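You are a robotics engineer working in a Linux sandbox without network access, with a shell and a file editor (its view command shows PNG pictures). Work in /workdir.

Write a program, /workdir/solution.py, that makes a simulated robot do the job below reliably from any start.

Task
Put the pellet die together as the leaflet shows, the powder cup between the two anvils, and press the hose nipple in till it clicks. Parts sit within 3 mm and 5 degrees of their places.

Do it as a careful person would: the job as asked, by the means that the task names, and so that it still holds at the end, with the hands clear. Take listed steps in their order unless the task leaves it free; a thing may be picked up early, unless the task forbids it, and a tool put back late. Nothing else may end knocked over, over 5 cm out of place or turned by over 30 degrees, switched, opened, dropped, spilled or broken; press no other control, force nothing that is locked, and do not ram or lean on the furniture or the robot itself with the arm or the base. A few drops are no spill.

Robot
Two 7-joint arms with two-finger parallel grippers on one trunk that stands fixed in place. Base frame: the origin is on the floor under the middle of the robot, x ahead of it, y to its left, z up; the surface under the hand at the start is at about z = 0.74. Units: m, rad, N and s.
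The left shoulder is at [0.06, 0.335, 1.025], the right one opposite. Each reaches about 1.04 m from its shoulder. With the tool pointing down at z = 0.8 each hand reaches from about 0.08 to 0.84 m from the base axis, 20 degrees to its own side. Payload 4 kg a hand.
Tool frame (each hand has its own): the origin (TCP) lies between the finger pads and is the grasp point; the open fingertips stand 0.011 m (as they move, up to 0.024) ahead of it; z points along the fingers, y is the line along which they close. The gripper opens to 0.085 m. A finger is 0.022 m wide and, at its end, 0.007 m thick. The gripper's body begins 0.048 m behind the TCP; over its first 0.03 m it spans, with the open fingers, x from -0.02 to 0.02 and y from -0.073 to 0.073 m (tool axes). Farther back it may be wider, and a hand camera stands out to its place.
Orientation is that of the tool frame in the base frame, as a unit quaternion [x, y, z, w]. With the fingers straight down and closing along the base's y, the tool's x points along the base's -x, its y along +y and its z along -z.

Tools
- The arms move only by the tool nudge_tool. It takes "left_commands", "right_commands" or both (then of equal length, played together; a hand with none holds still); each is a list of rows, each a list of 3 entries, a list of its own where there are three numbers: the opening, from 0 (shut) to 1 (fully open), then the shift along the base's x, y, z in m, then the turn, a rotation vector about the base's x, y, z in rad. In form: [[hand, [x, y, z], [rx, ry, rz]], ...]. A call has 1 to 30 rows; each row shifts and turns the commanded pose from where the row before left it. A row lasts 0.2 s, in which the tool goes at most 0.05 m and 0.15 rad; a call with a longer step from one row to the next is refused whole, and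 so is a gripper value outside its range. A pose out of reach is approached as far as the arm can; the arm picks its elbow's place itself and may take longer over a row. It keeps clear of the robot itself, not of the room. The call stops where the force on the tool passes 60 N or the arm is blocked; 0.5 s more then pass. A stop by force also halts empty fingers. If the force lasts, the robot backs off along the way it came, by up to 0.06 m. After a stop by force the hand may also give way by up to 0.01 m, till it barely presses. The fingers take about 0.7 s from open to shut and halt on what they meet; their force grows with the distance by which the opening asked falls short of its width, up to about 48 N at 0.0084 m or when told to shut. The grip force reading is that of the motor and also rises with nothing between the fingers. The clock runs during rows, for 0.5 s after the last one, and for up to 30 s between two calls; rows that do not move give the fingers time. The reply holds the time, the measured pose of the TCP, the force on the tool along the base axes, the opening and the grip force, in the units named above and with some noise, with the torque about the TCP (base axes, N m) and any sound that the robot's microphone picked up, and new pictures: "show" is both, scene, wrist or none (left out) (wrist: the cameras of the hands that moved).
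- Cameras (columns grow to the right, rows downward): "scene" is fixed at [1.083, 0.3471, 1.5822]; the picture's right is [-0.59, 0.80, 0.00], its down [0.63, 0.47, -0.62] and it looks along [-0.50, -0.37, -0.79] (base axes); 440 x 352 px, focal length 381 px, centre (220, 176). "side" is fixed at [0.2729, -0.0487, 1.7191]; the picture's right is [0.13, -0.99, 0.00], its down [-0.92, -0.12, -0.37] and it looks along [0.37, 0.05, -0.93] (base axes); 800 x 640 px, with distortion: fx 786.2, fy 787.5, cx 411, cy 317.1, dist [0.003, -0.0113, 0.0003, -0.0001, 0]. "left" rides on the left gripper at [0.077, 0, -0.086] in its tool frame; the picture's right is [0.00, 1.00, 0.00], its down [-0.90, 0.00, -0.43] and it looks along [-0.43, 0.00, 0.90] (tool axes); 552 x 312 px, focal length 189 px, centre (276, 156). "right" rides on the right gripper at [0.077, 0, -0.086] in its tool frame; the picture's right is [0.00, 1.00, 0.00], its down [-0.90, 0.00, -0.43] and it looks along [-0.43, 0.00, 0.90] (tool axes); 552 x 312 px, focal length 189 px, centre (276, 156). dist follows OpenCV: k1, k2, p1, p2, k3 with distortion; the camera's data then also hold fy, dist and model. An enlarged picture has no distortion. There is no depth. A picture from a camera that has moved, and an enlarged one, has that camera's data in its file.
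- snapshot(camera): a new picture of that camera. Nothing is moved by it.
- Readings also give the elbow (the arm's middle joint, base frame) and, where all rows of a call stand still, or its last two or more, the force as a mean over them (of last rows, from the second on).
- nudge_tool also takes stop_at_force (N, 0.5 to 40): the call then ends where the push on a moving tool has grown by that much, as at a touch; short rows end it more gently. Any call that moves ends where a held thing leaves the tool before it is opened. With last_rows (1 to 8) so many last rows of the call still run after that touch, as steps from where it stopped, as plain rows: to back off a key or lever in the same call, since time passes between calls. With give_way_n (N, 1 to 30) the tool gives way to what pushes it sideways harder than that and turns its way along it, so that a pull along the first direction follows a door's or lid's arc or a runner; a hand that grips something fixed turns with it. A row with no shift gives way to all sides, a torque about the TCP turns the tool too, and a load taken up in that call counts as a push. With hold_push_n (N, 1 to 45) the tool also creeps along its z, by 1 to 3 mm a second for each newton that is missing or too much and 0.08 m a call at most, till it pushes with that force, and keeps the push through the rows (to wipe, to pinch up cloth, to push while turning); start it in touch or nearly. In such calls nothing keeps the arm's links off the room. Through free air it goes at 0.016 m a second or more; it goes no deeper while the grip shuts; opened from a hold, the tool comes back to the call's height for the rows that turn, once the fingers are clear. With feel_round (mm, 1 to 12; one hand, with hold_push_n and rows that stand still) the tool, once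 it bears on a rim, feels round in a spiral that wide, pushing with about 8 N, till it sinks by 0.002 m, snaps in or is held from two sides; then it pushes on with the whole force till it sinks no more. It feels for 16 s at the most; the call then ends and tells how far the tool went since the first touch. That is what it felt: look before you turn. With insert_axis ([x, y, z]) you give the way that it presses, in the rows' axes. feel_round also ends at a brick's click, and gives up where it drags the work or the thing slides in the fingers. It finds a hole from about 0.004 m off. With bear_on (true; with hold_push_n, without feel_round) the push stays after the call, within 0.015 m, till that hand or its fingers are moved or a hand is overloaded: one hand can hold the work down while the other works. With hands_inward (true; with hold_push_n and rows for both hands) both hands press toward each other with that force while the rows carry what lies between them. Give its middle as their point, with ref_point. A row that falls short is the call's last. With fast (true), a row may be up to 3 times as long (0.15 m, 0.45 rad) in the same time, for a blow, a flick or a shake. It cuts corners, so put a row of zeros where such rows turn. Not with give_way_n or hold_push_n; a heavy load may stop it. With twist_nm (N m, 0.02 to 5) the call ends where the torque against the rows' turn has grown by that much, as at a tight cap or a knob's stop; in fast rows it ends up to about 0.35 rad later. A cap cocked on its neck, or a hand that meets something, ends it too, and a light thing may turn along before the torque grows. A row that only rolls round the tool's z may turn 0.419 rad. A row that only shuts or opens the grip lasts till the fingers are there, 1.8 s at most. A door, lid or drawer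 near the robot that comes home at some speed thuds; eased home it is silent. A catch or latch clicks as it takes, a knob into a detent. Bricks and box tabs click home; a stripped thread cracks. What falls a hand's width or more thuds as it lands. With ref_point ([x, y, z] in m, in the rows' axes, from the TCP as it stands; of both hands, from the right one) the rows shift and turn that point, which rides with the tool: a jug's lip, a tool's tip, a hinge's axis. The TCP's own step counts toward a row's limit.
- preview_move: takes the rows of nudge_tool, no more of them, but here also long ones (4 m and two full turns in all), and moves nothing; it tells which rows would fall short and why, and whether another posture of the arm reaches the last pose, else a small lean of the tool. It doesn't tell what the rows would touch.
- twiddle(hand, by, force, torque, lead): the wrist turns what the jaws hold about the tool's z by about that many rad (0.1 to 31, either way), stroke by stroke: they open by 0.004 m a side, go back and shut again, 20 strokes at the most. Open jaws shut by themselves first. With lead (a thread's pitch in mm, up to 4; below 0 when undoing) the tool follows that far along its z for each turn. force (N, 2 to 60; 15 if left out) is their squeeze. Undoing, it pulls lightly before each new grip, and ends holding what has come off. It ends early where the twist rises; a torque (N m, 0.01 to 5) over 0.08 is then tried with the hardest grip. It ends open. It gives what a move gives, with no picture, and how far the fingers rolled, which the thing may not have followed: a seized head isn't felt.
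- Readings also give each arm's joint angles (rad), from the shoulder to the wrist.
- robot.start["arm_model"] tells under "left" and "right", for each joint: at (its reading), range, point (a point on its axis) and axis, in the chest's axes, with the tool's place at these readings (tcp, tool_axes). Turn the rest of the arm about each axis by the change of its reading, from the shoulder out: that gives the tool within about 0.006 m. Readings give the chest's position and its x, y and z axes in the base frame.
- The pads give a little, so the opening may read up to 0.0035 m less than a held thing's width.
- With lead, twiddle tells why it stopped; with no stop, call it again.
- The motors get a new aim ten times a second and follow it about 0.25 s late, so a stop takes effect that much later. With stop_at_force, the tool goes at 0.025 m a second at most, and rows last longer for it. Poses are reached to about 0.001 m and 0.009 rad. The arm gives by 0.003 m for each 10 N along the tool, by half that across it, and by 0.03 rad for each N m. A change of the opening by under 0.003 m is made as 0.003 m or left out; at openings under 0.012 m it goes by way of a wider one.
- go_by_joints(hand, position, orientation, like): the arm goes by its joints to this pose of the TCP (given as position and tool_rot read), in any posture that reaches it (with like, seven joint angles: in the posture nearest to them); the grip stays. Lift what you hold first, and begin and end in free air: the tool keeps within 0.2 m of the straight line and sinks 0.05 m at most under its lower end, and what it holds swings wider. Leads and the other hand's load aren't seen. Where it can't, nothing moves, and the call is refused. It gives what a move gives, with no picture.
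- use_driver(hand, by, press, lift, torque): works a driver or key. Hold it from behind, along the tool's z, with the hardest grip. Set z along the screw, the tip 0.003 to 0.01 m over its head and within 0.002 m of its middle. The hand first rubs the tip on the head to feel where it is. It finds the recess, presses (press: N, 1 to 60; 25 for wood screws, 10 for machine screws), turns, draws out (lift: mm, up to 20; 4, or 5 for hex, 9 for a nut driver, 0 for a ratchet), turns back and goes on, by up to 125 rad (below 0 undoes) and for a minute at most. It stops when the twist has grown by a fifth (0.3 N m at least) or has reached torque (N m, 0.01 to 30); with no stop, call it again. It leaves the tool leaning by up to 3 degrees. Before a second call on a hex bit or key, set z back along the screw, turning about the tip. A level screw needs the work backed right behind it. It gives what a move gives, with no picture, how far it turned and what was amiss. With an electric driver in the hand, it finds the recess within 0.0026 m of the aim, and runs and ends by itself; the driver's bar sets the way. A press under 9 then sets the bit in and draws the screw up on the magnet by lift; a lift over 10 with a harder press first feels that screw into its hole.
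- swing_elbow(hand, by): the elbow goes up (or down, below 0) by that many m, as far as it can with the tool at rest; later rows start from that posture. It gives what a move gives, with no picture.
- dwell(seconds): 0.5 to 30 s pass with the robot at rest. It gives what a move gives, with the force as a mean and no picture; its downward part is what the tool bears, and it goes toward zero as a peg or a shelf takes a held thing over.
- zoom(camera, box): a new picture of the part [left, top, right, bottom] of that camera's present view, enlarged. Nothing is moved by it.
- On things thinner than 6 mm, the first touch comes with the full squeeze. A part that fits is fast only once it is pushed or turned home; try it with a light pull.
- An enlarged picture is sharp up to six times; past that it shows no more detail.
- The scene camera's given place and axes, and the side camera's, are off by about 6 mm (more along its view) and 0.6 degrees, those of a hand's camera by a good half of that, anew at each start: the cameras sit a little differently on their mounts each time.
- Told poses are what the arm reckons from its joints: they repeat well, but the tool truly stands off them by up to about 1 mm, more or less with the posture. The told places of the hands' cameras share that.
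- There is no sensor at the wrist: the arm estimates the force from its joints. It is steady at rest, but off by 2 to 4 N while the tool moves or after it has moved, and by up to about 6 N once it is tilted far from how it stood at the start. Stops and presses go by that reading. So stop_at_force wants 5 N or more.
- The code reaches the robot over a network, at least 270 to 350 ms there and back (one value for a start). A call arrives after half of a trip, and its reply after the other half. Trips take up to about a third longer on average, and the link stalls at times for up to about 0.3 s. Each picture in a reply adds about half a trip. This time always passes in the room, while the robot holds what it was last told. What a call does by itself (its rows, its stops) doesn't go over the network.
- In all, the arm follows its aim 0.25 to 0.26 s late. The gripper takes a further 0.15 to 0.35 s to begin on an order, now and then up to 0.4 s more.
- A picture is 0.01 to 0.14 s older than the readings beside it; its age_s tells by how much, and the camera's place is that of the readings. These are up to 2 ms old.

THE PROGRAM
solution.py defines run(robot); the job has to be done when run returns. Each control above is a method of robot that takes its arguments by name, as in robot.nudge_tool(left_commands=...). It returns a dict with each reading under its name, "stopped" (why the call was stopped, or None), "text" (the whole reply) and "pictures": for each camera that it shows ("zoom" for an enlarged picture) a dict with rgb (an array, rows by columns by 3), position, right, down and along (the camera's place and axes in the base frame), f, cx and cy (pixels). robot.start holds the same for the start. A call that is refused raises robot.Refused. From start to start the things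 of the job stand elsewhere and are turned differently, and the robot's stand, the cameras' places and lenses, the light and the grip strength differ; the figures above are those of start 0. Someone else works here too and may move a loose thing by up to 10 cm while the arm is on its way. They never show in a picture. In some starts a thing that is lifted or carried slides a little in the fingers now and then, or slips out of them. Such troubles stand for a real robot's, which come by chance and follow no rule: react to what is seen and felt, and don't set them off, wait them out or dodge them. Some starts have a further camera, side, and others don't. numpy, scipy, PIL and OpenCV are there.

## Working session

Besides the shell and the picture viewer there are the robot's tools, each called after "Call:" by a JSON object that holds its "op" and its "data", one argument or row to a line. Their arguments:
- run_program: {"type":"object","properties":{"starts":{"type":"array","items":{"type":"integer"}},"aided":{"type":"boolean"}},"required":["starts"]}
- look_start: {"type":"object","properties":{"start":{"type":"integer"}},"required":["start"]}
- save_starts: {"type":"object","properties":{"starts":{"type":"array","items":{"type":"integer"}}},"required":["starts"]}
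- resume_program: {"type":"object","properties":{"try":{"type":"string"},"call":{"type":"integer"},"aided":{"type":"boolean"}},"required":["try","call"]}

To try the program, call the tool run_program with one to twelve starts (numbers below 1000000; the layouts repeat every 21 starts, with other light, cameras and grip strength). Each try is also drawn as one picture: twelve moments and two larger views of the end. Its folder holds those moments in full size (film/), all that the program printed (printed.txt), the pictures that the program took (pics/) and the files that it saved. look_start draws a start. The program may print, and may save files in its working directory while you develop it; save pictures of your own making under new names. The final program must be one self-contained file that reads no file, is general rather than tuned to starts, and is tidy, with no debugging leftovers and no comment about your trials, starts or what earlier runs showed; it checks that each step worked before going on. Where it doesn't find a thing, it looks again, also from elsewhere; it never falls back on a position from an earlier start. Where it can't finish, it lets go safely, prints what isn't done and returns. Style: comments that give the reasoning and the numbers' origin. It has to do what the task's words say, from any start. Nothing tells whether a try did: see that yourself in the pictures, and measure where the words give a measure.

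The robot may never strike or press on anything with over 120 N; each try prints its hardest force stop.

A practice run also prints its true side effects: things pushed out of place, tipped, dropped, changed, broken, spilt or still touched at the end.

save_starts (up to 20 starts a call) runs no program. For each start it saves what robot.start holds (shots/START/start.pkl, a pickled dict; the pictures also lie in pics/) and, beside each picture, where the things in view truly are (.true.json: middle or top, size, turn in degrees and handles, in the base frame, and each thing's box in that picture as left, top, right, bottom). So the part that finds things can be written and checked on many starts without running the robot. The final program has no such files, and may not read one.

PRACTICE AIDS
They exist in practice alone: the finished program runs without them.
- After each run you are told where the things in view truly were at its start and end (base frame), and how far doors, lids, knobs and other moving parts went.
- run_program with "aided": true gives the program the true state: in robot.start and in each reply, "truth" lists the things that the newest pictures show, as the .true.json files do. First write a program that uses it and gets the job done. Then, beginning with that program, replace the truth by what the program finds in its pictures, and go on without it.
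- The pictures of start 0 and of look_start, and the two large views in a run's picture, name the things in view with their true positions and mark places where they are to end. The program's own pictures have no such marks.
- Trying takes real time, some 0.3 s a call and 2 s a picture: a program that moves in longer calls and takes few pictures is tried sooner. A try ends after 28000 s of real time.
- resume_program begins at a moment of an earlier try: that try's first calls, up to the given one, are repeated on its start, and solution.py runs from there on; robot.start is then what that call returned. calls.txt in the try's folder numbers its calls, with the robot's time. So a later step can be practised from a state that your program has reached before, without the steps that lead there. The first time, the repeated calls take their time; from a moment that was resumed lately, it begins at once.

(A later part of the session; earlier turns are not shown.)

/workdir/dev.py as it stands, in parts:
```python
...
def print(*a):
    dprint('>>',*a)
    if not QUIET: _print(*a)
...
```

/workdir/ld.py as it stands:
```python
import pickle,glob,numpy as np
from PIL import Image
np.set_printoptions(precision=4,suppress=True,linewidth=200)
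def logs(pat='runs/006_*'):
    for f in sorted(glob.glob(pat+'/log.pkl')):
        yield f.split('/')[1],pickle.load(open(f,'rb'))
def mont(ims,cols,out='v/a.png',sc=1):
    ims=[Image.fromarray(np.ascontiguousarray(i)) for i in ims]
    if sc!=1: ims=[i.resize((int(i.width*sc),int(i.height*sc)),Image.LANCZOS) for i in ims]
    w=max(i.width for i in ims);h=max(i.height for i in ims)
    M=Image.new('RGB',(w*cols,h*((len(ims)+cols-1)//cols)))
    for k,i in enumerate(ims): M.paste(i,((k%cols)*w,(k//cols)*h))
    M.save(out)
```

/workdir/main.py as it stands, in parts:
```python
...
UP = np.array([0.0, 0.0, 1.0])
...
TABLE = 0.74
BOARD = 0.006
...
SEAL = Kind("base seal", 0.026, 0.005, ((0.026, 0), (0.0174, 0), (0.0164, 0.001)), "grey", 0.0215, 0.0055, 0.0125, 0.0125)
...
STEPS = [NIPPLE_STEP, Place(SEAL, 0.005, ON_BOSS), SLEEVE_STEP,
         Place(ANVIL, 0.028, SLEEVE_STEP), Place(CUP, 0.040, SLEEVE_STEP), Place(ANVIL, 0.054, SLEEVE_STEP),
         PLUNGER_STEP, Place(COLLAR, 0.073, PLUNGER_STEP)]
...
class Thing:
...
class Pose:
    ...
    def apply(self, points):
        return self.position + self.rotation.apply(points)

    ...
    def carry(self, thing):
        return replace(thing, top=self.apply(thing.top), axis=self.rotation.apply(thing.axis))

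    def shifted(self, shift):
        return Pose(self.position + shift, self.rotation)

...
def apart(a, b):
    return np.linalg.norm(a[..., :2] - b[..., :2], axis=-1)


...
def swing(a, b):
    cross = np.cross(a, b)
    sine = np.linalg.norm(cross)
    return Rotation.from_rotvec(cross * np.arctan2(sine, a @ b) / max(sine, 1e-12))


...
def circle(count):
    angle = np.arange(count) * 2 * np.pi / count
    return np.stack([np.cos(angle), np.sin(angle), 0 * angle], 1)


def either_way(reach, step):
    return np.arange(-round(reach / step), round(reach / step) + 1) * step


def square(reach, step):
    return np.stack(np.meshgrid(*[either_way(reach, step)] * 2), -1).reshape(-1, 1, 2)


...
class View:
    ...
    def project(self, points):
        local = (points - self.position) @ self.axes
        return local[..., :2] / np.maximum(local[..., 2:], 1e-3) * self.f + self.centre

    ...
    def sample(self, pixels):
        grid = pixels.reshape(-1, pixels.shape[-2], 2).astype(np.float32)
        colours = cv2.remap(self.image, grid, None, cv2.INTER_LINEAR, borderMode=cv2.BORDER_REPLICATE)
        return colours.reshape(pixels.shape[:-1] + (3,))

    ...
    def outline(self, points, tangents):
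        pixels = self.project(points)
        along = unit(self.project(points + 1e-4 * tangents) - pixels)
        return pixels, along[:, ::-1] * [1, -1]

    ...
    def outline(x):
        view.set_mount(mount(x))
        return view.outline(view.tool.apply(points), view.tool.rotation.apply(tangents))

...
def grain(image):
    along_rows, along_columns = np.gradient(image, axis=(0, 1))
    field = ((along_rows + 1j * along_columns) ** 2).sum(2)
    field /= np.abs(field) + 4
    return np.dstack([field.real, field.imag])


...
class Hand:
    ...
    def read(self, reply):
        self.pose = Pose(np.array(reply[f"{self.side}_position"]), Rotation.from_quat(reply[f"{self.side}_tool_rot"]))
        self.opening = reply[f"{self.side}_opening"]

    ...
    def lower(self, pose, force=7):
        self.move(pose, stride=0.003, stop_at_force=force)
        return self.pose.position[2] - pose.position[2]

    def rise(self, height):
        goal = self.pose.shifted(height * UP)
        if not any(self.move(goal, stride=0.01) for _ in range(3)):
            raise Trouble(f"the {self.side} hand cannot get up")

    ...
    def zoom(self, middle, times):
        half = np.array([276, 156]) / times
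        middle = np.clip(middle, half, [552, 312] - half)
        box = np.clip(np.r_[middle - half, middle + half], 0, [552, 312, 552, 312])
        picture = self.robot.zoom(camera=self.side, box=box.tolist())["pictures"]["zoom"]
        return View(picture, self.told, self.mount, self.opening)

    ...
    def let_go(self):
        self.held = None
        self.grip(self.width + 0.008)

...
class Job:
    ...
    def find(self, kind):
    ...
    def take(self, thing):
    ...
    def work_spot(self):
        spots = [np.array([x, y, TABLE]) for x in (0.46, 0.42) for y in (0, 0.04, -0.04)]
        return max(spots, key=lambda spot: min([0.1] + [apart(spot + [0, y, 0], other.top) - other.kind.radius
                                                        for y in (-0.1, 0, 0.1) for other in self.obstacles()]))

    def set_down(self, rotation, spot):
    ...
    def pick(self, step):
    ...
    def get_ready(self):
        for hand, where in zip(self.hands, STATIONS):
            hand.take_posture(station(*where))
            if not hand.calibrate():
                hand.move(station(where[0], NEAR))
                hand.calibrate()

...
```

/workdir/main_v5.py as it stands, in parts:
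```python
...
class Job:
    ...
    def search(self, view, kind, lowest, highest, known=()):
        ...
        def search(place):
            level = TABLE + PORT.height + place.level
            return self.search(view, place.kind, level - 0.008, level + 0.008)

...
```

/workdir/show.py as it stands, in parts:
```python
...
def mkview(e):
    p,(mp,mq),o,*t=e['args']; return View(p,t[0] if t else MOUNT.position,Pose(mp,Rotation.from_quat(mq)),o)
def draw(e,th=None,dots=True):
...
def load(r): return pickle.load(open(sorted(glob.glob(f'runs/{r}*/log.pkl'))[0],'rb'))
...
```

```bash
cd /workdir && python3 - <<'EOF'
import glob,re,collections,numpy as np
R=collections.defaultdict(list)
for f in sorted(glob.glob('runs/02[0-8]*/log.txt')):
    L=open(f).read().split('\n'); kind=None
    for i,l in enumerate(L):
        m=re.search(r'MEAS aim_at (\w+) ok.*lean ([\d.]+)',l)
        if m: kind=(m[1],'fallen' if float(m[2])>25 else '')
        if "'stop_at_force': 8" in l and kind and i+2<len(L) and ' n1 ask' in L[i+1]:
            o=[re.search(r' o ([\d.]+) g ([\d.]+)',L[i+k]) for k in (1,2)]
            if all(o): R[kind].append((float(o[0][1])*1e3,float(o[1][1])*1e3,float(o[1][2]),f[5:16]))
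for k,l in R.items():
    a=np.array([x[:3] for x in l]); print(k,len(l),'grip',np.sort(a[:,0])[[0,1,2,len(a)//2,-3,-2,-1]].round(1) if len(a)>3 else a[:,0],'lift',np.sort(a[:,1])[[0,1,2,len(a)//2,-3,-2,-1]].round(1) if len(a)>3 else a[:,1],'F',np.percentile(a[:,2],[5,50,95]).round())
EOF
sed 's/ J \[.*//; s/nudge //; s/, / /g' runs/029_start95/log.txt | grep -E "^  #(8[5-8]|11[0-9]) " | cut -c1-170;  sed 's/ J \[.*//; s/nudge //; s/, / /g' runs/029_start7/log.txt | grep -E "^  #(8[4-8]) " | cut -c1-170; python3 show.py 029_start95:82,84,111,113 029_start7:81,83 029_start3:68 029_start44:70 029_start51:68,69,70
```

```text
('nipple', '') 74 grip [15.5 15.5 15.5 16.  16.1 16.1 16.1] lift [ 6.   9.2  9.2 15.9 16.1 16.1 16.1] F [43. 51. 59.]
('seal', '') 56 grip [ 0.   8.7  8.7  9.7 10.4 10.9 10.9] lift [ 0.   0.   8.6  9.2 10.4 10.9 10.9] F [42. 51. 59.]
('sleeve', '') 71 grip [50.8 50.8 50.8 51.5 52.1 52.1 52.2] lift [50.4 50.7 50.8 51.5 52.1 52.1 52.2] F [43. 51. 60.]
('anvil', '') 111 grip [31.4 31.4 31.5 31.7 32.1 32.1 32.1] lift [24.8 25.6 26.  31.7 32.1 32.1 32.1] F [21. 29. 35.]
('cup', '') 67 grip [31.2 31.5 31.5 31.7 32.  32.  32. ] lift [31.2 31.5 31.5 31.7 32.  32.  32. ] F [16. 18. 21.]
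('plunger', '') 58 grip [31.4 31.5 31.5 31.7 32.  32.1 32.1] lift [27.5 31.4 31.5 31.7 32.  32.1 32.1] F [42. 51. 59.]
('collar', '') 51 grip [44.4 44.4 44.4 45.5 46.1 46.1 46.1] lift [44.4 44.4 44.4 45.5 46.1 46.1 46.1] F [16. 21. 29.]
('plunger', 'fallen') 15 grip [31.6 31.6 31.6 31.6 32.  50.  50. ] lift [31.6 31.6 31.6 31.6 32.  50.  50. ] F [44. 51. 57.]
('sleeve', 'fallen') 12 grip [50.8 50.8 50.8 51.2 51.7 51.7 57.3] lift [50.8 50.8 50.8 51.2 51.7 51.7 57.3] F [48. 51. 60.]
('nipple', 'fallen') 11 grip [15.6 15.6 15.6 15.7 15.9 16.  16. ] lift [15.6 15.6 15.6 15.7 15.9 16.  16. ] F [23. 56. 58.]
('cup', 'fallen') 7 grip [12.  31.6 31.6 31.6 31.6 31.9 32. ] lift [12.  28.7 31.6 31.6 31.6 31.9 32. ] F [ 5. 18. 19.]
('anvil', 'fallen') 2 grip [32.  31.6] lift [32.  31.6] F [33. 33. 34.]
  #85 t139.3 r n5 ask64.0 {'stop_at_force': 8} [0.6096 0.1441 0.7716] F [1.3 1.2 -2.4] o 0.0649 g 0.1 
  #86 t141.1 r n1 ask47.0  [0.6094 0.1444 0.7727] F [2.4 -0.5 0.1] o 0.052 g 24.6 
  #87 t142.6 r n3 ask47.0  [0.61 0.1445 0.7913] F [2.6 1.4 -0.9] o 0.0459 g 0.0 stopped in row 3 (right hand): the held thing left the tool; the commanded pose is now the
  #88 t145.3 r n9 ask50.0  [0.6542 -0.0497 0.8423] F [1.3 1.8 -1.1] o 0.05 g 0.0 
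  #110 MEAS aim_at seal ok sup 0.73 top [0.6185 0.1446 0.7501] d [0.3 0.3 1.5] lean 0.8 err [ 0.5  0.6 -0.4] tt 0
  #111 t184.0 r n4 ask64.0  [0.618 0.1439 0.782] F [-0.8 0.8 -1.4] o 0.0639 g 0.0 
  #112 MEAS aim_at seal ok sup 0.84 top [0.6179 0.1445 0.7505] d [-0.6 -0.1  0.4] lean 0.2 err [-0.1  0.5 -0. ] tt 0
  #113 t186.4 r n5 ask64.0 {'stop_at_force': 8} [0.6179 0.1439 0.7679] F [1.3 -0.8 0.4] o 0.0639 g 0.0 
  #114 t187.8 r n1 ask47.0  [0.6179 0.1438 0.7687] F [0.8 1.3 0.2] o 0.0513 g 19.6 
  #115 t189.0 r n3 ask47.0  [0.6181 0.1438 0.7887] F [1.7 2.7 -2.9] o 0.0462 g 0.1 stopped in row 3 (right hand): the held thing left the tool; the commanded pose is now 
  #116 t191.8 r n10 ask50.0  [0.6938 -0.0683 0.842] F [-0.2 0.9 -1.7] o 0.0503 g 0.1 
  #117 MEAS inspect seal NO sup 0.14 top [ 0.6903 -0.0199  0.76  ] d [-5.2 -5.  -6.6] lean 15.5 err [  71.7 -163.3    9.6] tt 0
  #118 t193.5 r n1 ask50.0  [0.6955 -0.0695 0.8409] F [1.5 -1.2 -0.5] o 0.0503 g 0.1 
  #119 MEAS inspect seal NO sup 0.22 top [ 0.7057 -0.0208  0.7663] d [10.2 -5.8 -8.3] lean 7.3 err [  87.6 -164.    15.9] tt 0
  #84 t138.0 l n5 ask64.0 {'stop_at_force': 8} [0.6064 0.2951 0.7721] F [0.0 -0.8 -0.2] o 0.0645 g 0.1 
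  #85 t139.7 l n1 ask47.0  [0.6068 0.2957 0.7736] F [-0.6 -1.3 1.7] o 0.052 g 22.4 
  #86 t140.9 l n3 ask47.0  [0.6065 0.2948 0.7904] F [0.6 -2.0 -2.0] o 0.0467 g 0.0 stopped in row 3 (left hand): the held thing left the tool; the commanded pose is now t
  #87 t144.2 l n12 ask50.0  [0.6398 -0.0027 0.842] F [0.5 -0.3 -1.2] o 0.05 g 0.0 
  #88 MEAS inspect seal NO sup 0.11 top [0.679  0.0345 0.7575] d [ 0.9  7.5 -8.5] lean 7.7 err [  66.2 -262.2    2. ] tt 11
```

View /workdir/v/a.png

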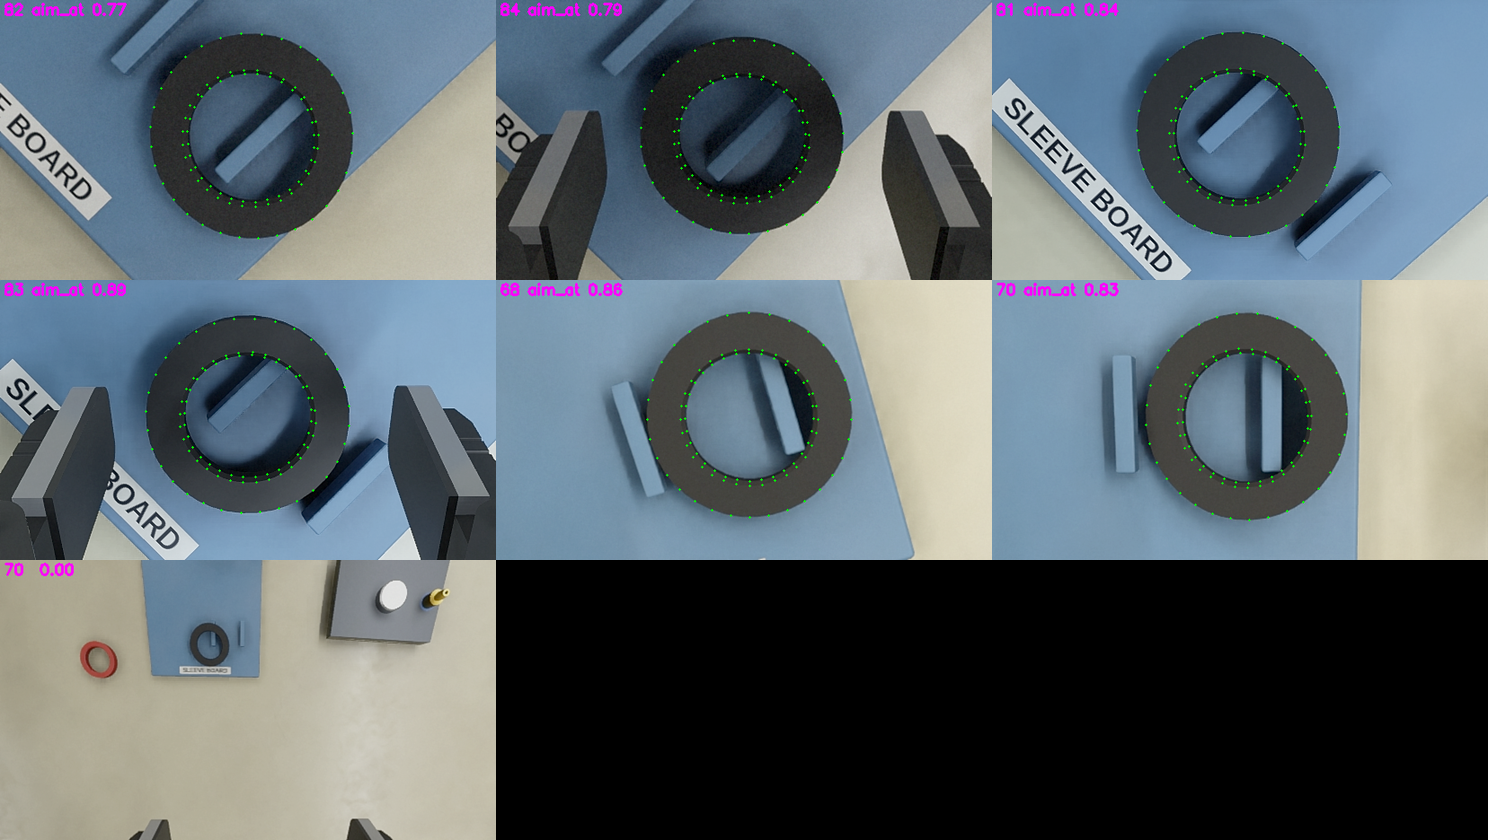

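```bash
cd /workdir && cat > scen5.py <<'EOF'

def _run(robot):
    job=Job(robot); job.get_ready(); job.find(SEAL); step=STEPS[1]
    job.pick(step); h=job.hand
    th=job.set_down(h.pose.rotation,job.work_spot())
    for tilt,sq,off in ((16,5,0),(16,12,0),(3,5,0),(3,12,0),(30,12,0),(16,12,1),(3,12,1)):
        whole=replace(th,kind=replace(SEAL,wall=0.0,squeeze=sq/1000,depth=0.0055+off*0.002))
        h.tilt=np.radians(tilt)
        try:
            job.take(whole); o=h.opening; held=h.pose.carry(h.held)
            h.rise(0.03)
            print(tilt,sq,off,'held',o,h.opening,round(held.lean,1))
            th=job.set_down(h.pose.rotation,job.work_spot())
        except Trouble as t:
            print(tilt,sq,off,t); h.held=None; h.asked=0.06; h.rise(0.03)
EOF
cat main.py dev.py scen5.py > solution.py
```

```text
(no output)
```

Call:
{"op": "run_program", "data": {
  "starts": [95,7],
  "aided": true
}}

```text
start 95: the program ran to its end; ended at 123 s after 81 calls; force stops 0; side effects: none; picture: runs/030_start95/film.png
truly, at the start (base frame, m): die base middle [0.696, -0.016, 0.758], turned -68.0 degrees; base seal middle [0.618, 0.162, 0.756], turned -96.0 degrees; die sleeve middle [0.67, 0.333, 0.769], turned 34.0 degrees; sealing collar middle [0.898, 0.23, 0.745], turned 21.0 degrees; die anvil middle [0.645, -0.257, 0.753], turned -96.0 degrees; die anvil middle [0.697, -0.339, 0.753], turned -96.0 degrees; garnet powder cup middle [0.63, -0.332, 0.752], turned -96.0 degrees; die plunger middle [0.722, -0.169, 0.765], turned 14.0 degrees; hose nipple middle [0.704, -0.265, 0.77], turned -96.0 degrees; sleeve board middle [0.673, 0.188, 0.747], turned -96.0 degrees; anvil board middle [0.695, -0.304, 0.75], turned -96.0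 degrees
truly, at the end (base frame, m): die base middle [0.696, -0.016, 0.758], turned -68.0 degrees; base seal middle [0.464, 0.007, 0.742], turned -114.0 degrees; die sleeve middle [0.67, 0.333, 0.769], turned 34.0 degrees; sealing collar middle [0.898, 0.23, 0.745], turned 21.0 degrees; die anvil middle [0.645, -0.257, 0.753], turned -96.0 degrees; die anvil middle [0.697, -0.339, 0.753], turned -96.0 degrees; garnet powder cup middle [0.63, -0.332, 0.752], turned -96.0 degrees; die plunger middle [0.722, -0.169, 0.765], turned 14.0 degrees; hose nipple middle [0.704, -0.265, 0.77], turned -96.0 degrees; anvil board middle [0.695, -0.304, 0.75], turned -96.0 degrees; sleeve board middle [0.673, 0.188, 0.747], turned -96.0 degrees
16 5 0 the base seal has slipped out of the fingers
16 12 0 the base seal has slipped out of the fingers
3 5 0 the base seal has slipped out of the fingers
3 12 0 the base seal has slipped out of the fingers
30 12 0 the base seal is no longer where it was
16 12 1 the base seal is no longer where it was
3 12 1 the base seal is no longer where it was

start 7: the program ran to its end; ended at 133 s after 85 calls; force stops 0; side effects: none; picture: runs/030_start7/film.png
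truly, at the start (base frame, m): die base middle [0.679, 0.026, 0.758], turned -106.0 degrees; base seal middle [0.614, 0.281, 0.756], turned -99.0 degrees; die sleeve middle [0.797, 0.15, 0.769], turned -65.0 degrees; sealing collar middle [0.789, 0.39, 0.745], turned 142.0 degrees; die anvil middle [0.651, -0.171, 0.753], turned 59.0 degrees; die anvil middle [0.715, -0.235, 0.753], turned -90.0 degrees; garnet powder cup middle [0.648, -0.235, 0.752], turned -90.0 degrees; die plunger middle [0.527, -0.193, 0.765], turned -160.0 degrees; hose nipple middle [0.715, -0.16, 0.77], turned -90.0 degrees; sleeve board middle [0.671, 0.304, 0.747], turned -99.0 degrees; anvil board middle [0.71, -0.2, 0.75], turned -90.0 degrees
truly, at the end (base frame, m): die base middle [0.679, 0.026, 0.758], turned -106.0 degrees; base seal middle [0.457, 0.033, 0.742], turned -110.0 degrees; die sleeve middle [0.797, 0.15, 0.769], turned -65.0 degrees; sealing collar middle [0.789, 0.39, 0.745], turned 142.0 degrees; die anvil middle [0.651, -0.171, 0.753], turned 59.0 degrees; die anvil middle [0.715, -0.235, 0.753], turned -90.0 degrees; garnet powder cup middle [0.648, -0.235, 0.752], turned -90.0 degrees; die plunger middle [0.527, -0.193, 0.765], turned -160.0 degrees; hose nipple middle [0.715, -0.16, 0.77], turned -90.0 degrees; anvil board middle [0.71, -0.2, 0.75], turned -90.0 degrees; sleeve board middle [0.67, 0.304, 0.747], turned -100.0 degrees
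16 5 0 the base seal has slipped out of the fingers
16 12 0 the base seal has slipped out of the fingers
3 5 0 the base seal has slipped out of the fingers
3 12 0 the base seal has slipped out of the fingers
30 12 0 the base seal is no longer where it was
16 12 1 the base seal is no longer where it was
3 12 1 the base seal is no longer where it was
```

```bash
cd /workdir && sed 's/ J \[.*//; s/nudge //; s/, / /g' runs/030_start7/log.txt | tail -52 | cut -c1-170
```

```text
  #41 t68.4 l n14 ask0.0  [0.4609 0.062 0.7909] F [2.2 -3.2 -2.6] o 0.0088 g 56.8 
  #42 t70.9 l n8 ask0.0 {'stop_at_force': 6} [0.4615 0.0617 0.768] F [0.6 -1.8 1.0] o 0.0088 g 56.2 
  #43 t72.4 l n1 ask20.5  [0.4615 0.0616 0.7683] F [0.7 -1.9 1.1] o 0.0205 g 0.1 
  #44 t74.1 l n4 ask20.5  [0.4617 0.0613 0.8089] F [1.0 -1.3 0.1] o 0.0205 g 0.0 
  #45 t75.8 l n4 ask64.0  [0.4122 0.0457 0.8443] F [2.0 -1.9 -0.6] o 0.0648 g 0.2 
  #46 MEAS aim_at seal ok sup 0.78 top [0.46   0.0396 0.7447] d [ 0.1 -0.5 -0.4] lean 0.3 err [-0.  -1.4  0.2] tt 0
  #47 t78.3 l n5 ask64.0  [0.4596 0.0393 0.7755] F [-0.8 -1.7 0.4] o 0.0648 g 0.1 
  #48 MEAS aim_at seal ok sup 0.90 top [0.4598 0.0393 0.7451] d [-0.2 -0.2  0.3] lean 0.2 err [-0.2 -1.7  0.6] tt 0
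  #49 t80.7 l n5 ask64.0 {'stop_at_force': 8} [0.4594 0.0398 0.7631] F [-0.4 -1.9 1.7] o 0.0648 g 0.2 
  #50 t82.2 l n1 ask47.0  [0.4593 0.0395 0.7643] F [0.0 0.4 1.6] o 0.0467 g 0.8 
  #51 t83.7 l n3 ask47.0  [0.4599 0.0391 0.7847] F [0.3 -1.3 -0.6] o 0.0467 g 0.0 
>> 16 5 0 the base seal has slipped out of the fingers
  #52 t85.1 l n3 ask60.0  [0.4596 0.0393 0.815] F [-0.6 -0.4 -1.3] o 0.0607 g 0.0 
  #53 t86.6 l n3 ask64.0  [0.4127 0.0455 0.8397] F [-1.0 -1.4 -0.5] o 0.0648 g 0.0 
  #54 MEAS aim_at seal ok sup 0.75 top [0.4596 0.0399 0.745 ] d [-0.2 -0.2 -0.1] lean 0.6 err [-0.3 -1.1  0.5] tt 0
  #55 t89.0 l n5 ask64.0  [0.4598 0.04 0.7753] F [0.5 -0.9 -0.8] o 0.0648 g 0.0 
  #56 MEAS aim_at seal ok sup 0.90 top [0.4597 0.0399 0.745 ] d [0.1 0.  0.1] lean 0.3 err [-0.3 -1.1  0.5] tt 0
  #57 t91.5 l n5 ask64.0 {'stop_at_force': 8} [0.4597 0.0401 0.7625] F [1.3 -1.2 0.9] o 0.0648 g 0.2 
  #58 t93.2 l n1 ask40.0  [0.4598 0.0395 0.7652] F [1.2 -1.1 4.4] o 0.0405 g 1.8 
  #59 t94.7 l n3 ask40.0  [0.4601 0.0396 0.7849] F [-2.1 0.1 -1.7] o 0.0405 g 2.5 
>> 16 12 0 the base seal has slipped out of the fingers
  #60 t96.3 l n4 ask60.0  [0.4599 0.0394 0.8149] F [1.2 -2.2 -0.5] o 0.06 g 0.2 
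  #61 t98.0 l n4 ask64.0  [0.39 0.0474 0.8386] F [0.9 -0.7 -2.8] o 0.064 g 0.0 
  #62 MEAS aim_at seal ok sup 0.75 top [0.4571 0.035  0.745 ] d [-2.8 -5.  -0.1] lean 0.5 err [ 0.1 -0.9  0.5] tt 0
  #63 t100.7 l n6 ask64.0  [0.4617 0.0335 0.7731] F [-0.1 -1.8 -1.4] o 0.064 g 0.1 
  #64 MEAS aim_at seal ok sup 0.90 top [0.457  0.0349 0.7451] d [-0.  -0.2  0.1] lean 0.2 err [ 0.  -1.1  0.6] tt 0
  #65 t103.2 l n5 ask64.0 {'stop_at_force': 8} [0.4617 0.0341 0.761] F [-0.2 -1.2 0.6] o 0.064 g 0.1 
  #66 t104.7 l n1 ask47.0  [0.4622 0.0341 0.7626] F [-1.3 0.9 2.5] o 0.0475 g 1.8 
  #67 t106.2 l n3 ask47.0  [0.4619 0.0345 0.7832] F [-0.9 -0.7 -1.9] o 0.0473 g 0.0 
>> 3 5 0 the base seal has slipped out of the fingers
  #68 t107.8 l n4 ask60.0  [0.4625 0.0343 0.813] F [2.0 -1.0 -2.0] o 0.06 g 0.0 
  #69 t109.5 l n4 ask64.0  [0.39 0.0476 0.8378] F [1.1 -0.4 -1.1] o 0.064 g 0.0 
  #70 MEAS aim_at seal ok sup 0.77 top [0.4568 0.0343 0.7449] d [-3.1 -5.7 -0.2] lean 0.7 err [-0.2 -0.7  0.4] tt 0
  #71 t112.2 l n6 ask64.0  [0.4615 0.0339 0.7736] F [-1.1 -0.8 -0.8] o 0.064 g 0.0 
  #72 MEAS aim_at seal ok sup 0.91 top [0.4566 0.0346 0.7449] d [-0.2  0.2  0.1] lean 0.2 err [-0.4 -0.4  0.4] tt 0
  #73 t114.6 l n5 ask64.0 {'stop_at_force': 8} [0.4612 0.0334 0.7612] F [-0.9 -1.9 1.1] o 0.064 g 0.0 
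  #74 t116.4 l n1 ask40.0  [0.4614 0.033 0.7634] F [0.2 -0.3 3.4] o 0.0405 g 1.5 
  #75 t117.9 l n3 ask40.0  [0.4612 0.0341 0.7829] F [-0.5 1.3 -0.6] o 0.0405 g 2.4 
>> 3 12 0 the base seal has slipped out of the fingers
  #76 t119.3 l n3 ask60.0  [0.4615 0.0341 0.8137] F [-1.5 -2.2 -1.1] o 0.0605 g 0.0 
  #77 t121.8 l n5 ask64.0  [0.4398 0.0423 0.8399] F [-0.9 -1.9 1.4] o 0.0645 g 0.1 
  #78 MEAS aim_at seal NO sup 0.32 top [0.4573 0.0334 0.7421] d [-2.6 -6.7 -3. ] lean 20.9 err [ 0.   1.2 -2.3] tt 0
>> 30 12 0 the base seal is no longer where it was
  #79 t124.7 l n3 ask60.0  [0.4393 0.0423 0.8699] F [-2.3 0.9 -1.5] o 0.0605 g 0.1 
  #80 t126.1 l n2 ask64.0  [0.4131 0.0449 0.8391] F [1.4 -0.2 -0.6] o 0.0645 g 0.1 
  #81 MEAS aim_at seal NO sup 0.40 top [0.4569 0.0331 0.7395] d [-2.9 -6.9 -5.6] lean 19.3 err [-0.1  1.  -4.9] tt 0
>> 16 12 1 the base seal is no longer where it was
  #82 t129.1 l n3 ask60.0  [0.4129 0.0449 0.8695] F [-0.9 0.1 0.4] o 0.0605 g 0.1 
  #83 t130.3 l n2 ask64.0  [0.3897 0.0475 0.8372] F [0.5 -1.2 -0.5] o 0.0645 g 0.0 
  #84 MEAS aim_at seal NO sup 0.47 top [0.4568 0.0337 0.7498] d [-3.1 -6.3  4.7] lean 13.6 err [0.2 0.3 5.3] tt 0
>> 3 12 1 the base seal is no longer where it was
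  #85 t133.1 l n3 ask60.0  [0.3892 0.0474 0.8678] F [0.1 -3.2 -1.3] o 0.0605 g 0.1 
```

```bash
cd /workdir && cat > scen5.py <<'EOF'

def _run(robot):
    job=Job(robot); job.get_ready(); job.find(SEAL); step=STEPS[1]
    job.pick(step); h=job.hand
    th=job.set_down(h.pose.rotation,job.work_spot())
    def tr():
        h.zoom([276,156],1); return [(t['centre'],t['tilt']) for t in _T['last'] if 'seal' in t['name'] and 'collar' not in t['name']]
    Hand.check_hold=lambda s: None
    for tilt,sq,off in ((16,5,0),(16,12,0),(3,12,0),(16,18,0),(16,8,-1)):
        c=np.array(tr()[0][0]); th=Thing(SEAL,c+0.0025*UP,UP)
        whole=replace(th,kind=replace(SEAL,wall=0.0,squeeze=sq/1000,depth=0.0055+off*0.0015))
        h.tilt=np.radians(tilt)
        try:
            job.take(whole); a=tr()
            h.rise(0.03)
            print(tilt,sq,off,'held',h.opening,a,tr(),'call',_N[0])
            h.lower(h.pose.shifted(-0.049*UP)); h.let_go(); h.rise(0.04)
        except Trouble as t:
            print(tilt,sq,off,t); h.held=None; h.asked=0.06; h.rise(0.03)
EOF
cat main.py dev.py scen5.py > solution.py
```

```text
(no output)
```

Call:
{"op": "run_program", "data": {
  "starts": [95,7],
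  "aided": true
}}

```text
start 95: the program ran to its end; ended at 158 s after 105 calls; force stops 0; side effects: none; picture: runs/031_start95/film.png
truly, at the start (base frame, m): die base middle [0.696, -0.016, 0.758], turned -68.0 degrees; base seal middle [0.618, 0.162, 0.756], turned -96.0 degrees; die sleeve middle [0.67, 0.333, 0.769], turned 34.0 degrees; sealing collar middle [0.898, 0.23, 0.745], turned 21.0 degrees; die anvil middle [0.645, -0.257, 0.753], turned -96.0 degrees; die anvil middle [0.697, -0.339, 0.753], turned -96.0 degrees; garnet powder cup middle [0.63, -0.332, 0.752], turned -96.0 degrees; die plunger middle [0.722, -0.169, 0.765], turned 14.0 degrees; hose nipple middle [0.704, -0.265, 0.77], turned -96.0 degrees; sleeve board middle [0.673, 0.188, 0.747], turned -96.0 degrees; anvil board middle [0.695, -0.304, 0.75], turned -96.0 degrees
truly, at the end (base frame, m): die base middle [0.696, -0.016, 0.758], turned -68.0 degrees; base seal middle [0.46, 0.008, 0.742], turned -94.0 degrees; die sleeve middle [0.67, 0.333, 0.769], turned 34.0 degrees; sealing collar middle [0.898, 0.23, 0.745], turned 21.0 degrees; die anvil middle [0.645, -0.257, 0.753], turned -96.0 degrees; die anvil middle [0.697, -0.339, 0.753], turned -96.0 degrees; garnet powder cup middle [0.63, -0.332, 0.752], turned -96.0 degrees; die plunger middle [0.722, -0.169, 0.765], turned 14.0 degrees; hose nipple middle [0.704, -0.265, 0.77], turned -96.0 degrees; sleeve board middle [0.673, 0.188, 0.747], turned -96.0 degrees; anvil board middle [0.695, -0.304, 0.75], turned -96.0 degrees
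16 5 0 held 0.0476 [([0.459, 0.004, 0.742], 0)] [([0.459, 0.004, 0.742], 0)] call 51
16 12 0 held 0.0405 [([0.459, 0.005, 0.763], 0)] [([0.46, 0.005, 0.793], 0)] call 65
3 12 0 the base seal has slipped out of the fingers
16 18 0 held 0.0354 [([0.459, 0.008, 0.763], 0)] [([0.459, 0.008, 0.793], 0)] call 88
16 8 -1 held 0.0445 [([0.46, 0.008, 0.763], 0)] [([0.459, 0.008, 0.794], 0)] call 102

start 7: the program ran to its end; ended at 180 s after 114 calls; force stops 0; side effects: none; picture: runs/031_start7/film.png
truly, at the start (base frame, m): die base middle [0.679, 0.026, 0.758], turned -106.0 degrees; base seal middle [0.614, 0.281, 0.756], turned -99.0 degrees; die sleeve middle [0.797, 0.15, 0.769], turned -65.0 degrees; sealing collar middle [0.789, 0.39, 0.745], turned 142.0 degrees; die anvil middle [0.651, -0.171, 0.753], turned 59.0 degrees; die anvil middle [0.715, -0.235, 0.753], turned -90.0 degrees; garnet powder cup middle [0.648, -0.235, 0.752], turned -90.0 degrees; die plunger middle [0.527, -0.193, 0.765], turned -160.0 degrees; hose nipple middle [0.715, -0.16, 0.77], turned -90.0 degrees; sleeve board middle [0.671, 0.304, 0.747], turned -99.0 degrees; anvil board middle [0.71, -0.2, 0.75], turned -90.0 degrees
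truly, at the end (base frame, m): die base middle [0.679, 0.026, 0.758], turned -106.0 degrees; base seal middle [0.462, 0.04, 0.742], turned -111.0 degrees; die sleeve middle [0.797, 0.15, 0.769], turned -65.0 degrees; sealing collar middle [0.789, 0.39, 0.745], turned 142.0 degrees; die anvil middle [0.651, -0.171, 0.753], turned 59.0 degrees; die anvil middle [0.715, -0.235, 0.753], turned -90.0 degrees; garnet powder cup middle [0.648, -0.235, 0.752], turned -90.0 degrees; die plunger middle [0.527, -0.193, 0.765], turned -160.0 degrees; hose nipple middle [0.715, -0.16, 0.77], turned -90.0 degrees; sleeve board middle [0.67, 0.304, 0.747], turned -100.0 degrees; anvil board middle [0.71, -0.2, 0.75], turned -90.0 degrees
16 5 0 held 0.0467 [([0.459, 0.04, 0.742], 0)] [([0.459, 0.04, 0.742], 0)] call 55
16 12 0 held 0.0408 [([0.459, 0.04, 0.762], 0)] [([0.459, 0.04, 0.791], 0)] call 69
3 12 0 held 0.0395 [([0.46, 0.04, 0.742], 0)] [([0.46, 0.04, 0.742], 0)] call 83
16 18 0 held 0.0348 [([0.46, 0.041, 0.762], 1)] [([0.46, 0.041, 0.791], 1)] call 97
16 8 -1 held 0.0447 [([0.461, 0.041, 0.764], 0)] [([0.461, 0.04, 0.794], 0)] call 111
```

```bash
cd /workdir && cat > cl.py <<'EOF'
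from show import *
def clutter(view, ring, direction):
    out, along = np.meshgrid(np.arange(0.003, 0.039, 0.0005), either_way(0.0075, 0.0005))
    spots = ring.middle + (swing(UP, ring.axis) * Rotation.from_euler("z", direction)).apply(np.dstack([out, along, 0 * out]).reshape(-1, 3)).reshape(out.shape + (3,))
    patch = np.log(view.sample(view.project(spots)).mean(2) + 10)
    edges = np.hypot(*np.gradient(patch))
    beside = abs(np.hypot(out, along) - ring.kind.face) > 0.0072
    return np.mean(np.minimum(edges[beside] / 0.06, 1) ** 2)
ims=[]
for r,cs in (('029_start95',(69,82,97,110)),('029_start7',(69,81)),('029_start3',(68,)),('029_start44',(70,)),('028_start95',(68,84,98,113))):
    for e in load(r):
        if e['call'] in cs and e['tag']=='meas':
            v=mkview(e); th=Thing(SEAL,e['res'][0],e['res'][1]); im=draw(e,dots=False)
            A=np.radians(np.arange(0,360,7)); c=np.array([clutter(v,th,a) for a in A])
            for a,x in zip(A,c):
                d=np.array([np.cos(a),np.sin(a),0]); p,q=v.project(np.array([th.top+0.017*d,th.top+(0.017+x*0.05)*d])).astype(int)
                cv2.line(im,tuple(map(int,p)),tuple(map(int,q)),(0,255,0) if x<c.min()+0.02 else (255,0,0),2)
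            print(r,e['call'],c.min().round(3),np.median(c).round(3),c.max().round(3)); ims.append(im)
mont(ims,3,'v/a.png',0.85)
EOF
python3 cl.py
```

```text
029_start95 69 0.258 0.313 0.472
029_start95 82 0.288 0.358 0.489
029_start95 97 0.173 0.276 0.377
029_start95 110 0.198 0.304 0.422
029_start7 69 0.182 0.357 0.526
029_start7 81 0.207 0.368 0.567
029_start3 68 0.13 0.269 0.401
029_start44 70 0.186 0.276 0.355
028_start95 68 0.087 0.23 0.273
028_start95 84 0.173 0.295 0.481
028_start95 98 0.178 0.32 0.49
028_start95 113 0.108 0.257 0.382
```

View /workdir/v/a.png

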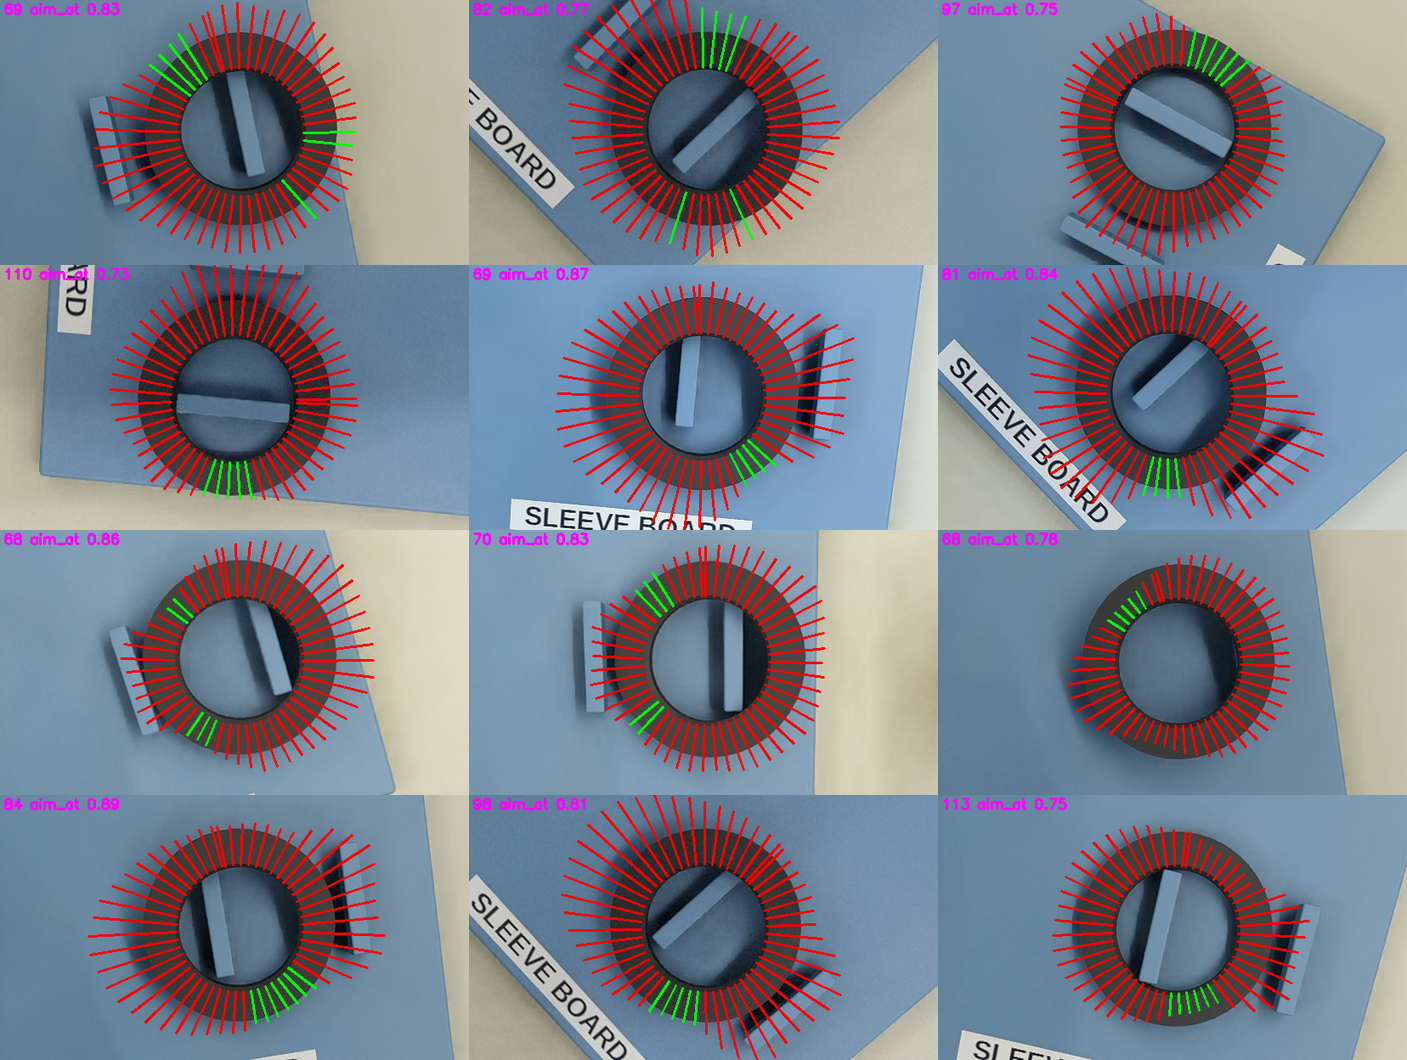

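```bash
cd /workdir && cat > cl.py <<'EOF'
from show import *
import time
def fine_grain(view,blur):
    return cv2.GaussianBlur(grain(view.image - cv2.GaussianBlur(view.image, (0, 0), 2)), (0, 0), blur)
def rests(view, seal):
    field = fine_grain(view,1.5)
    layout = np.array([[x, y, 0] for x in either_way(0.012, 0.003) for y in (-0.0215, 0.0215)])
    sides = np.vstack([layout + [0, y, 0] for y in (-0.002, 0.002)])
    middles = np.r_[seal.top[:2], TABLE + BOARD + 0.0075] + square(0.04, 0.001) @ np.eye(2, 3)
    trials = []
    for turn in Rotation.from_euler("z", np.arange(0, 180, 4)[:, None], degrees=True):
        points = middles + turn.apply(sides)
        wanted = (view.outline(points[0], turn.apply([1.0, 0, 0]))[1][0] @ [1j, 1]) ** 2
        found = cv2.remap(field, view.project(points).astype(np.float32), None, cv2.INTER_NEAREST)
        score = ((found @ [wanted.real, wanted.imag]) * (abs(apart(points, seal.top) - SEAL.face) > 0.006)).sum(1)
        trials.append((score.max(), middles[score.argmax()] + turn.apply(layout)))
    return max(trials,key=lambda t:t[0])
ims=[]
for r,cs in (('029_start95',(69,82,97,110)),('029_start7',(69,81)),('029_start3',(68,)),('029_start44',(70,)),('028_start95',(68,84,98,113))):
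    for e in load(r):
        if e['call'] in cs and e['tag']=='meas':
            v=mkview(e); th=Thing(SEAL,e['res'][0],e['res'][1]); im=draw(e,dots=False); t=time.time()
            s,P=rests(v,th)
            for p in v.project(P): cv2.circle(im,tuple(map(int,p)),2,(255,0,0),-1)
            print(r,e['call'],round(s,1),round(time.time()-t,2)); ims.append(im)
mont(ims,4,'v/a.png',0.68)
EOF
python3 cl.py
```

```text
029_start95 69 22.1 0.38
029_start95 82 16.4 0.38
029_start95 97 19.8 0.34
029_start95 110 11.3 0.38
029_start7 69 23.3 0.36
029_start7 81 20.6 0.38
029_start3 68 19.2 0.36
029_start44 70 23.8 0.36
028_start95 68 8.2 0.26
028_start95 84 22.1 0.26
028_start95 98 18.8 0.26
028_start95 113 23.1 0.27
```

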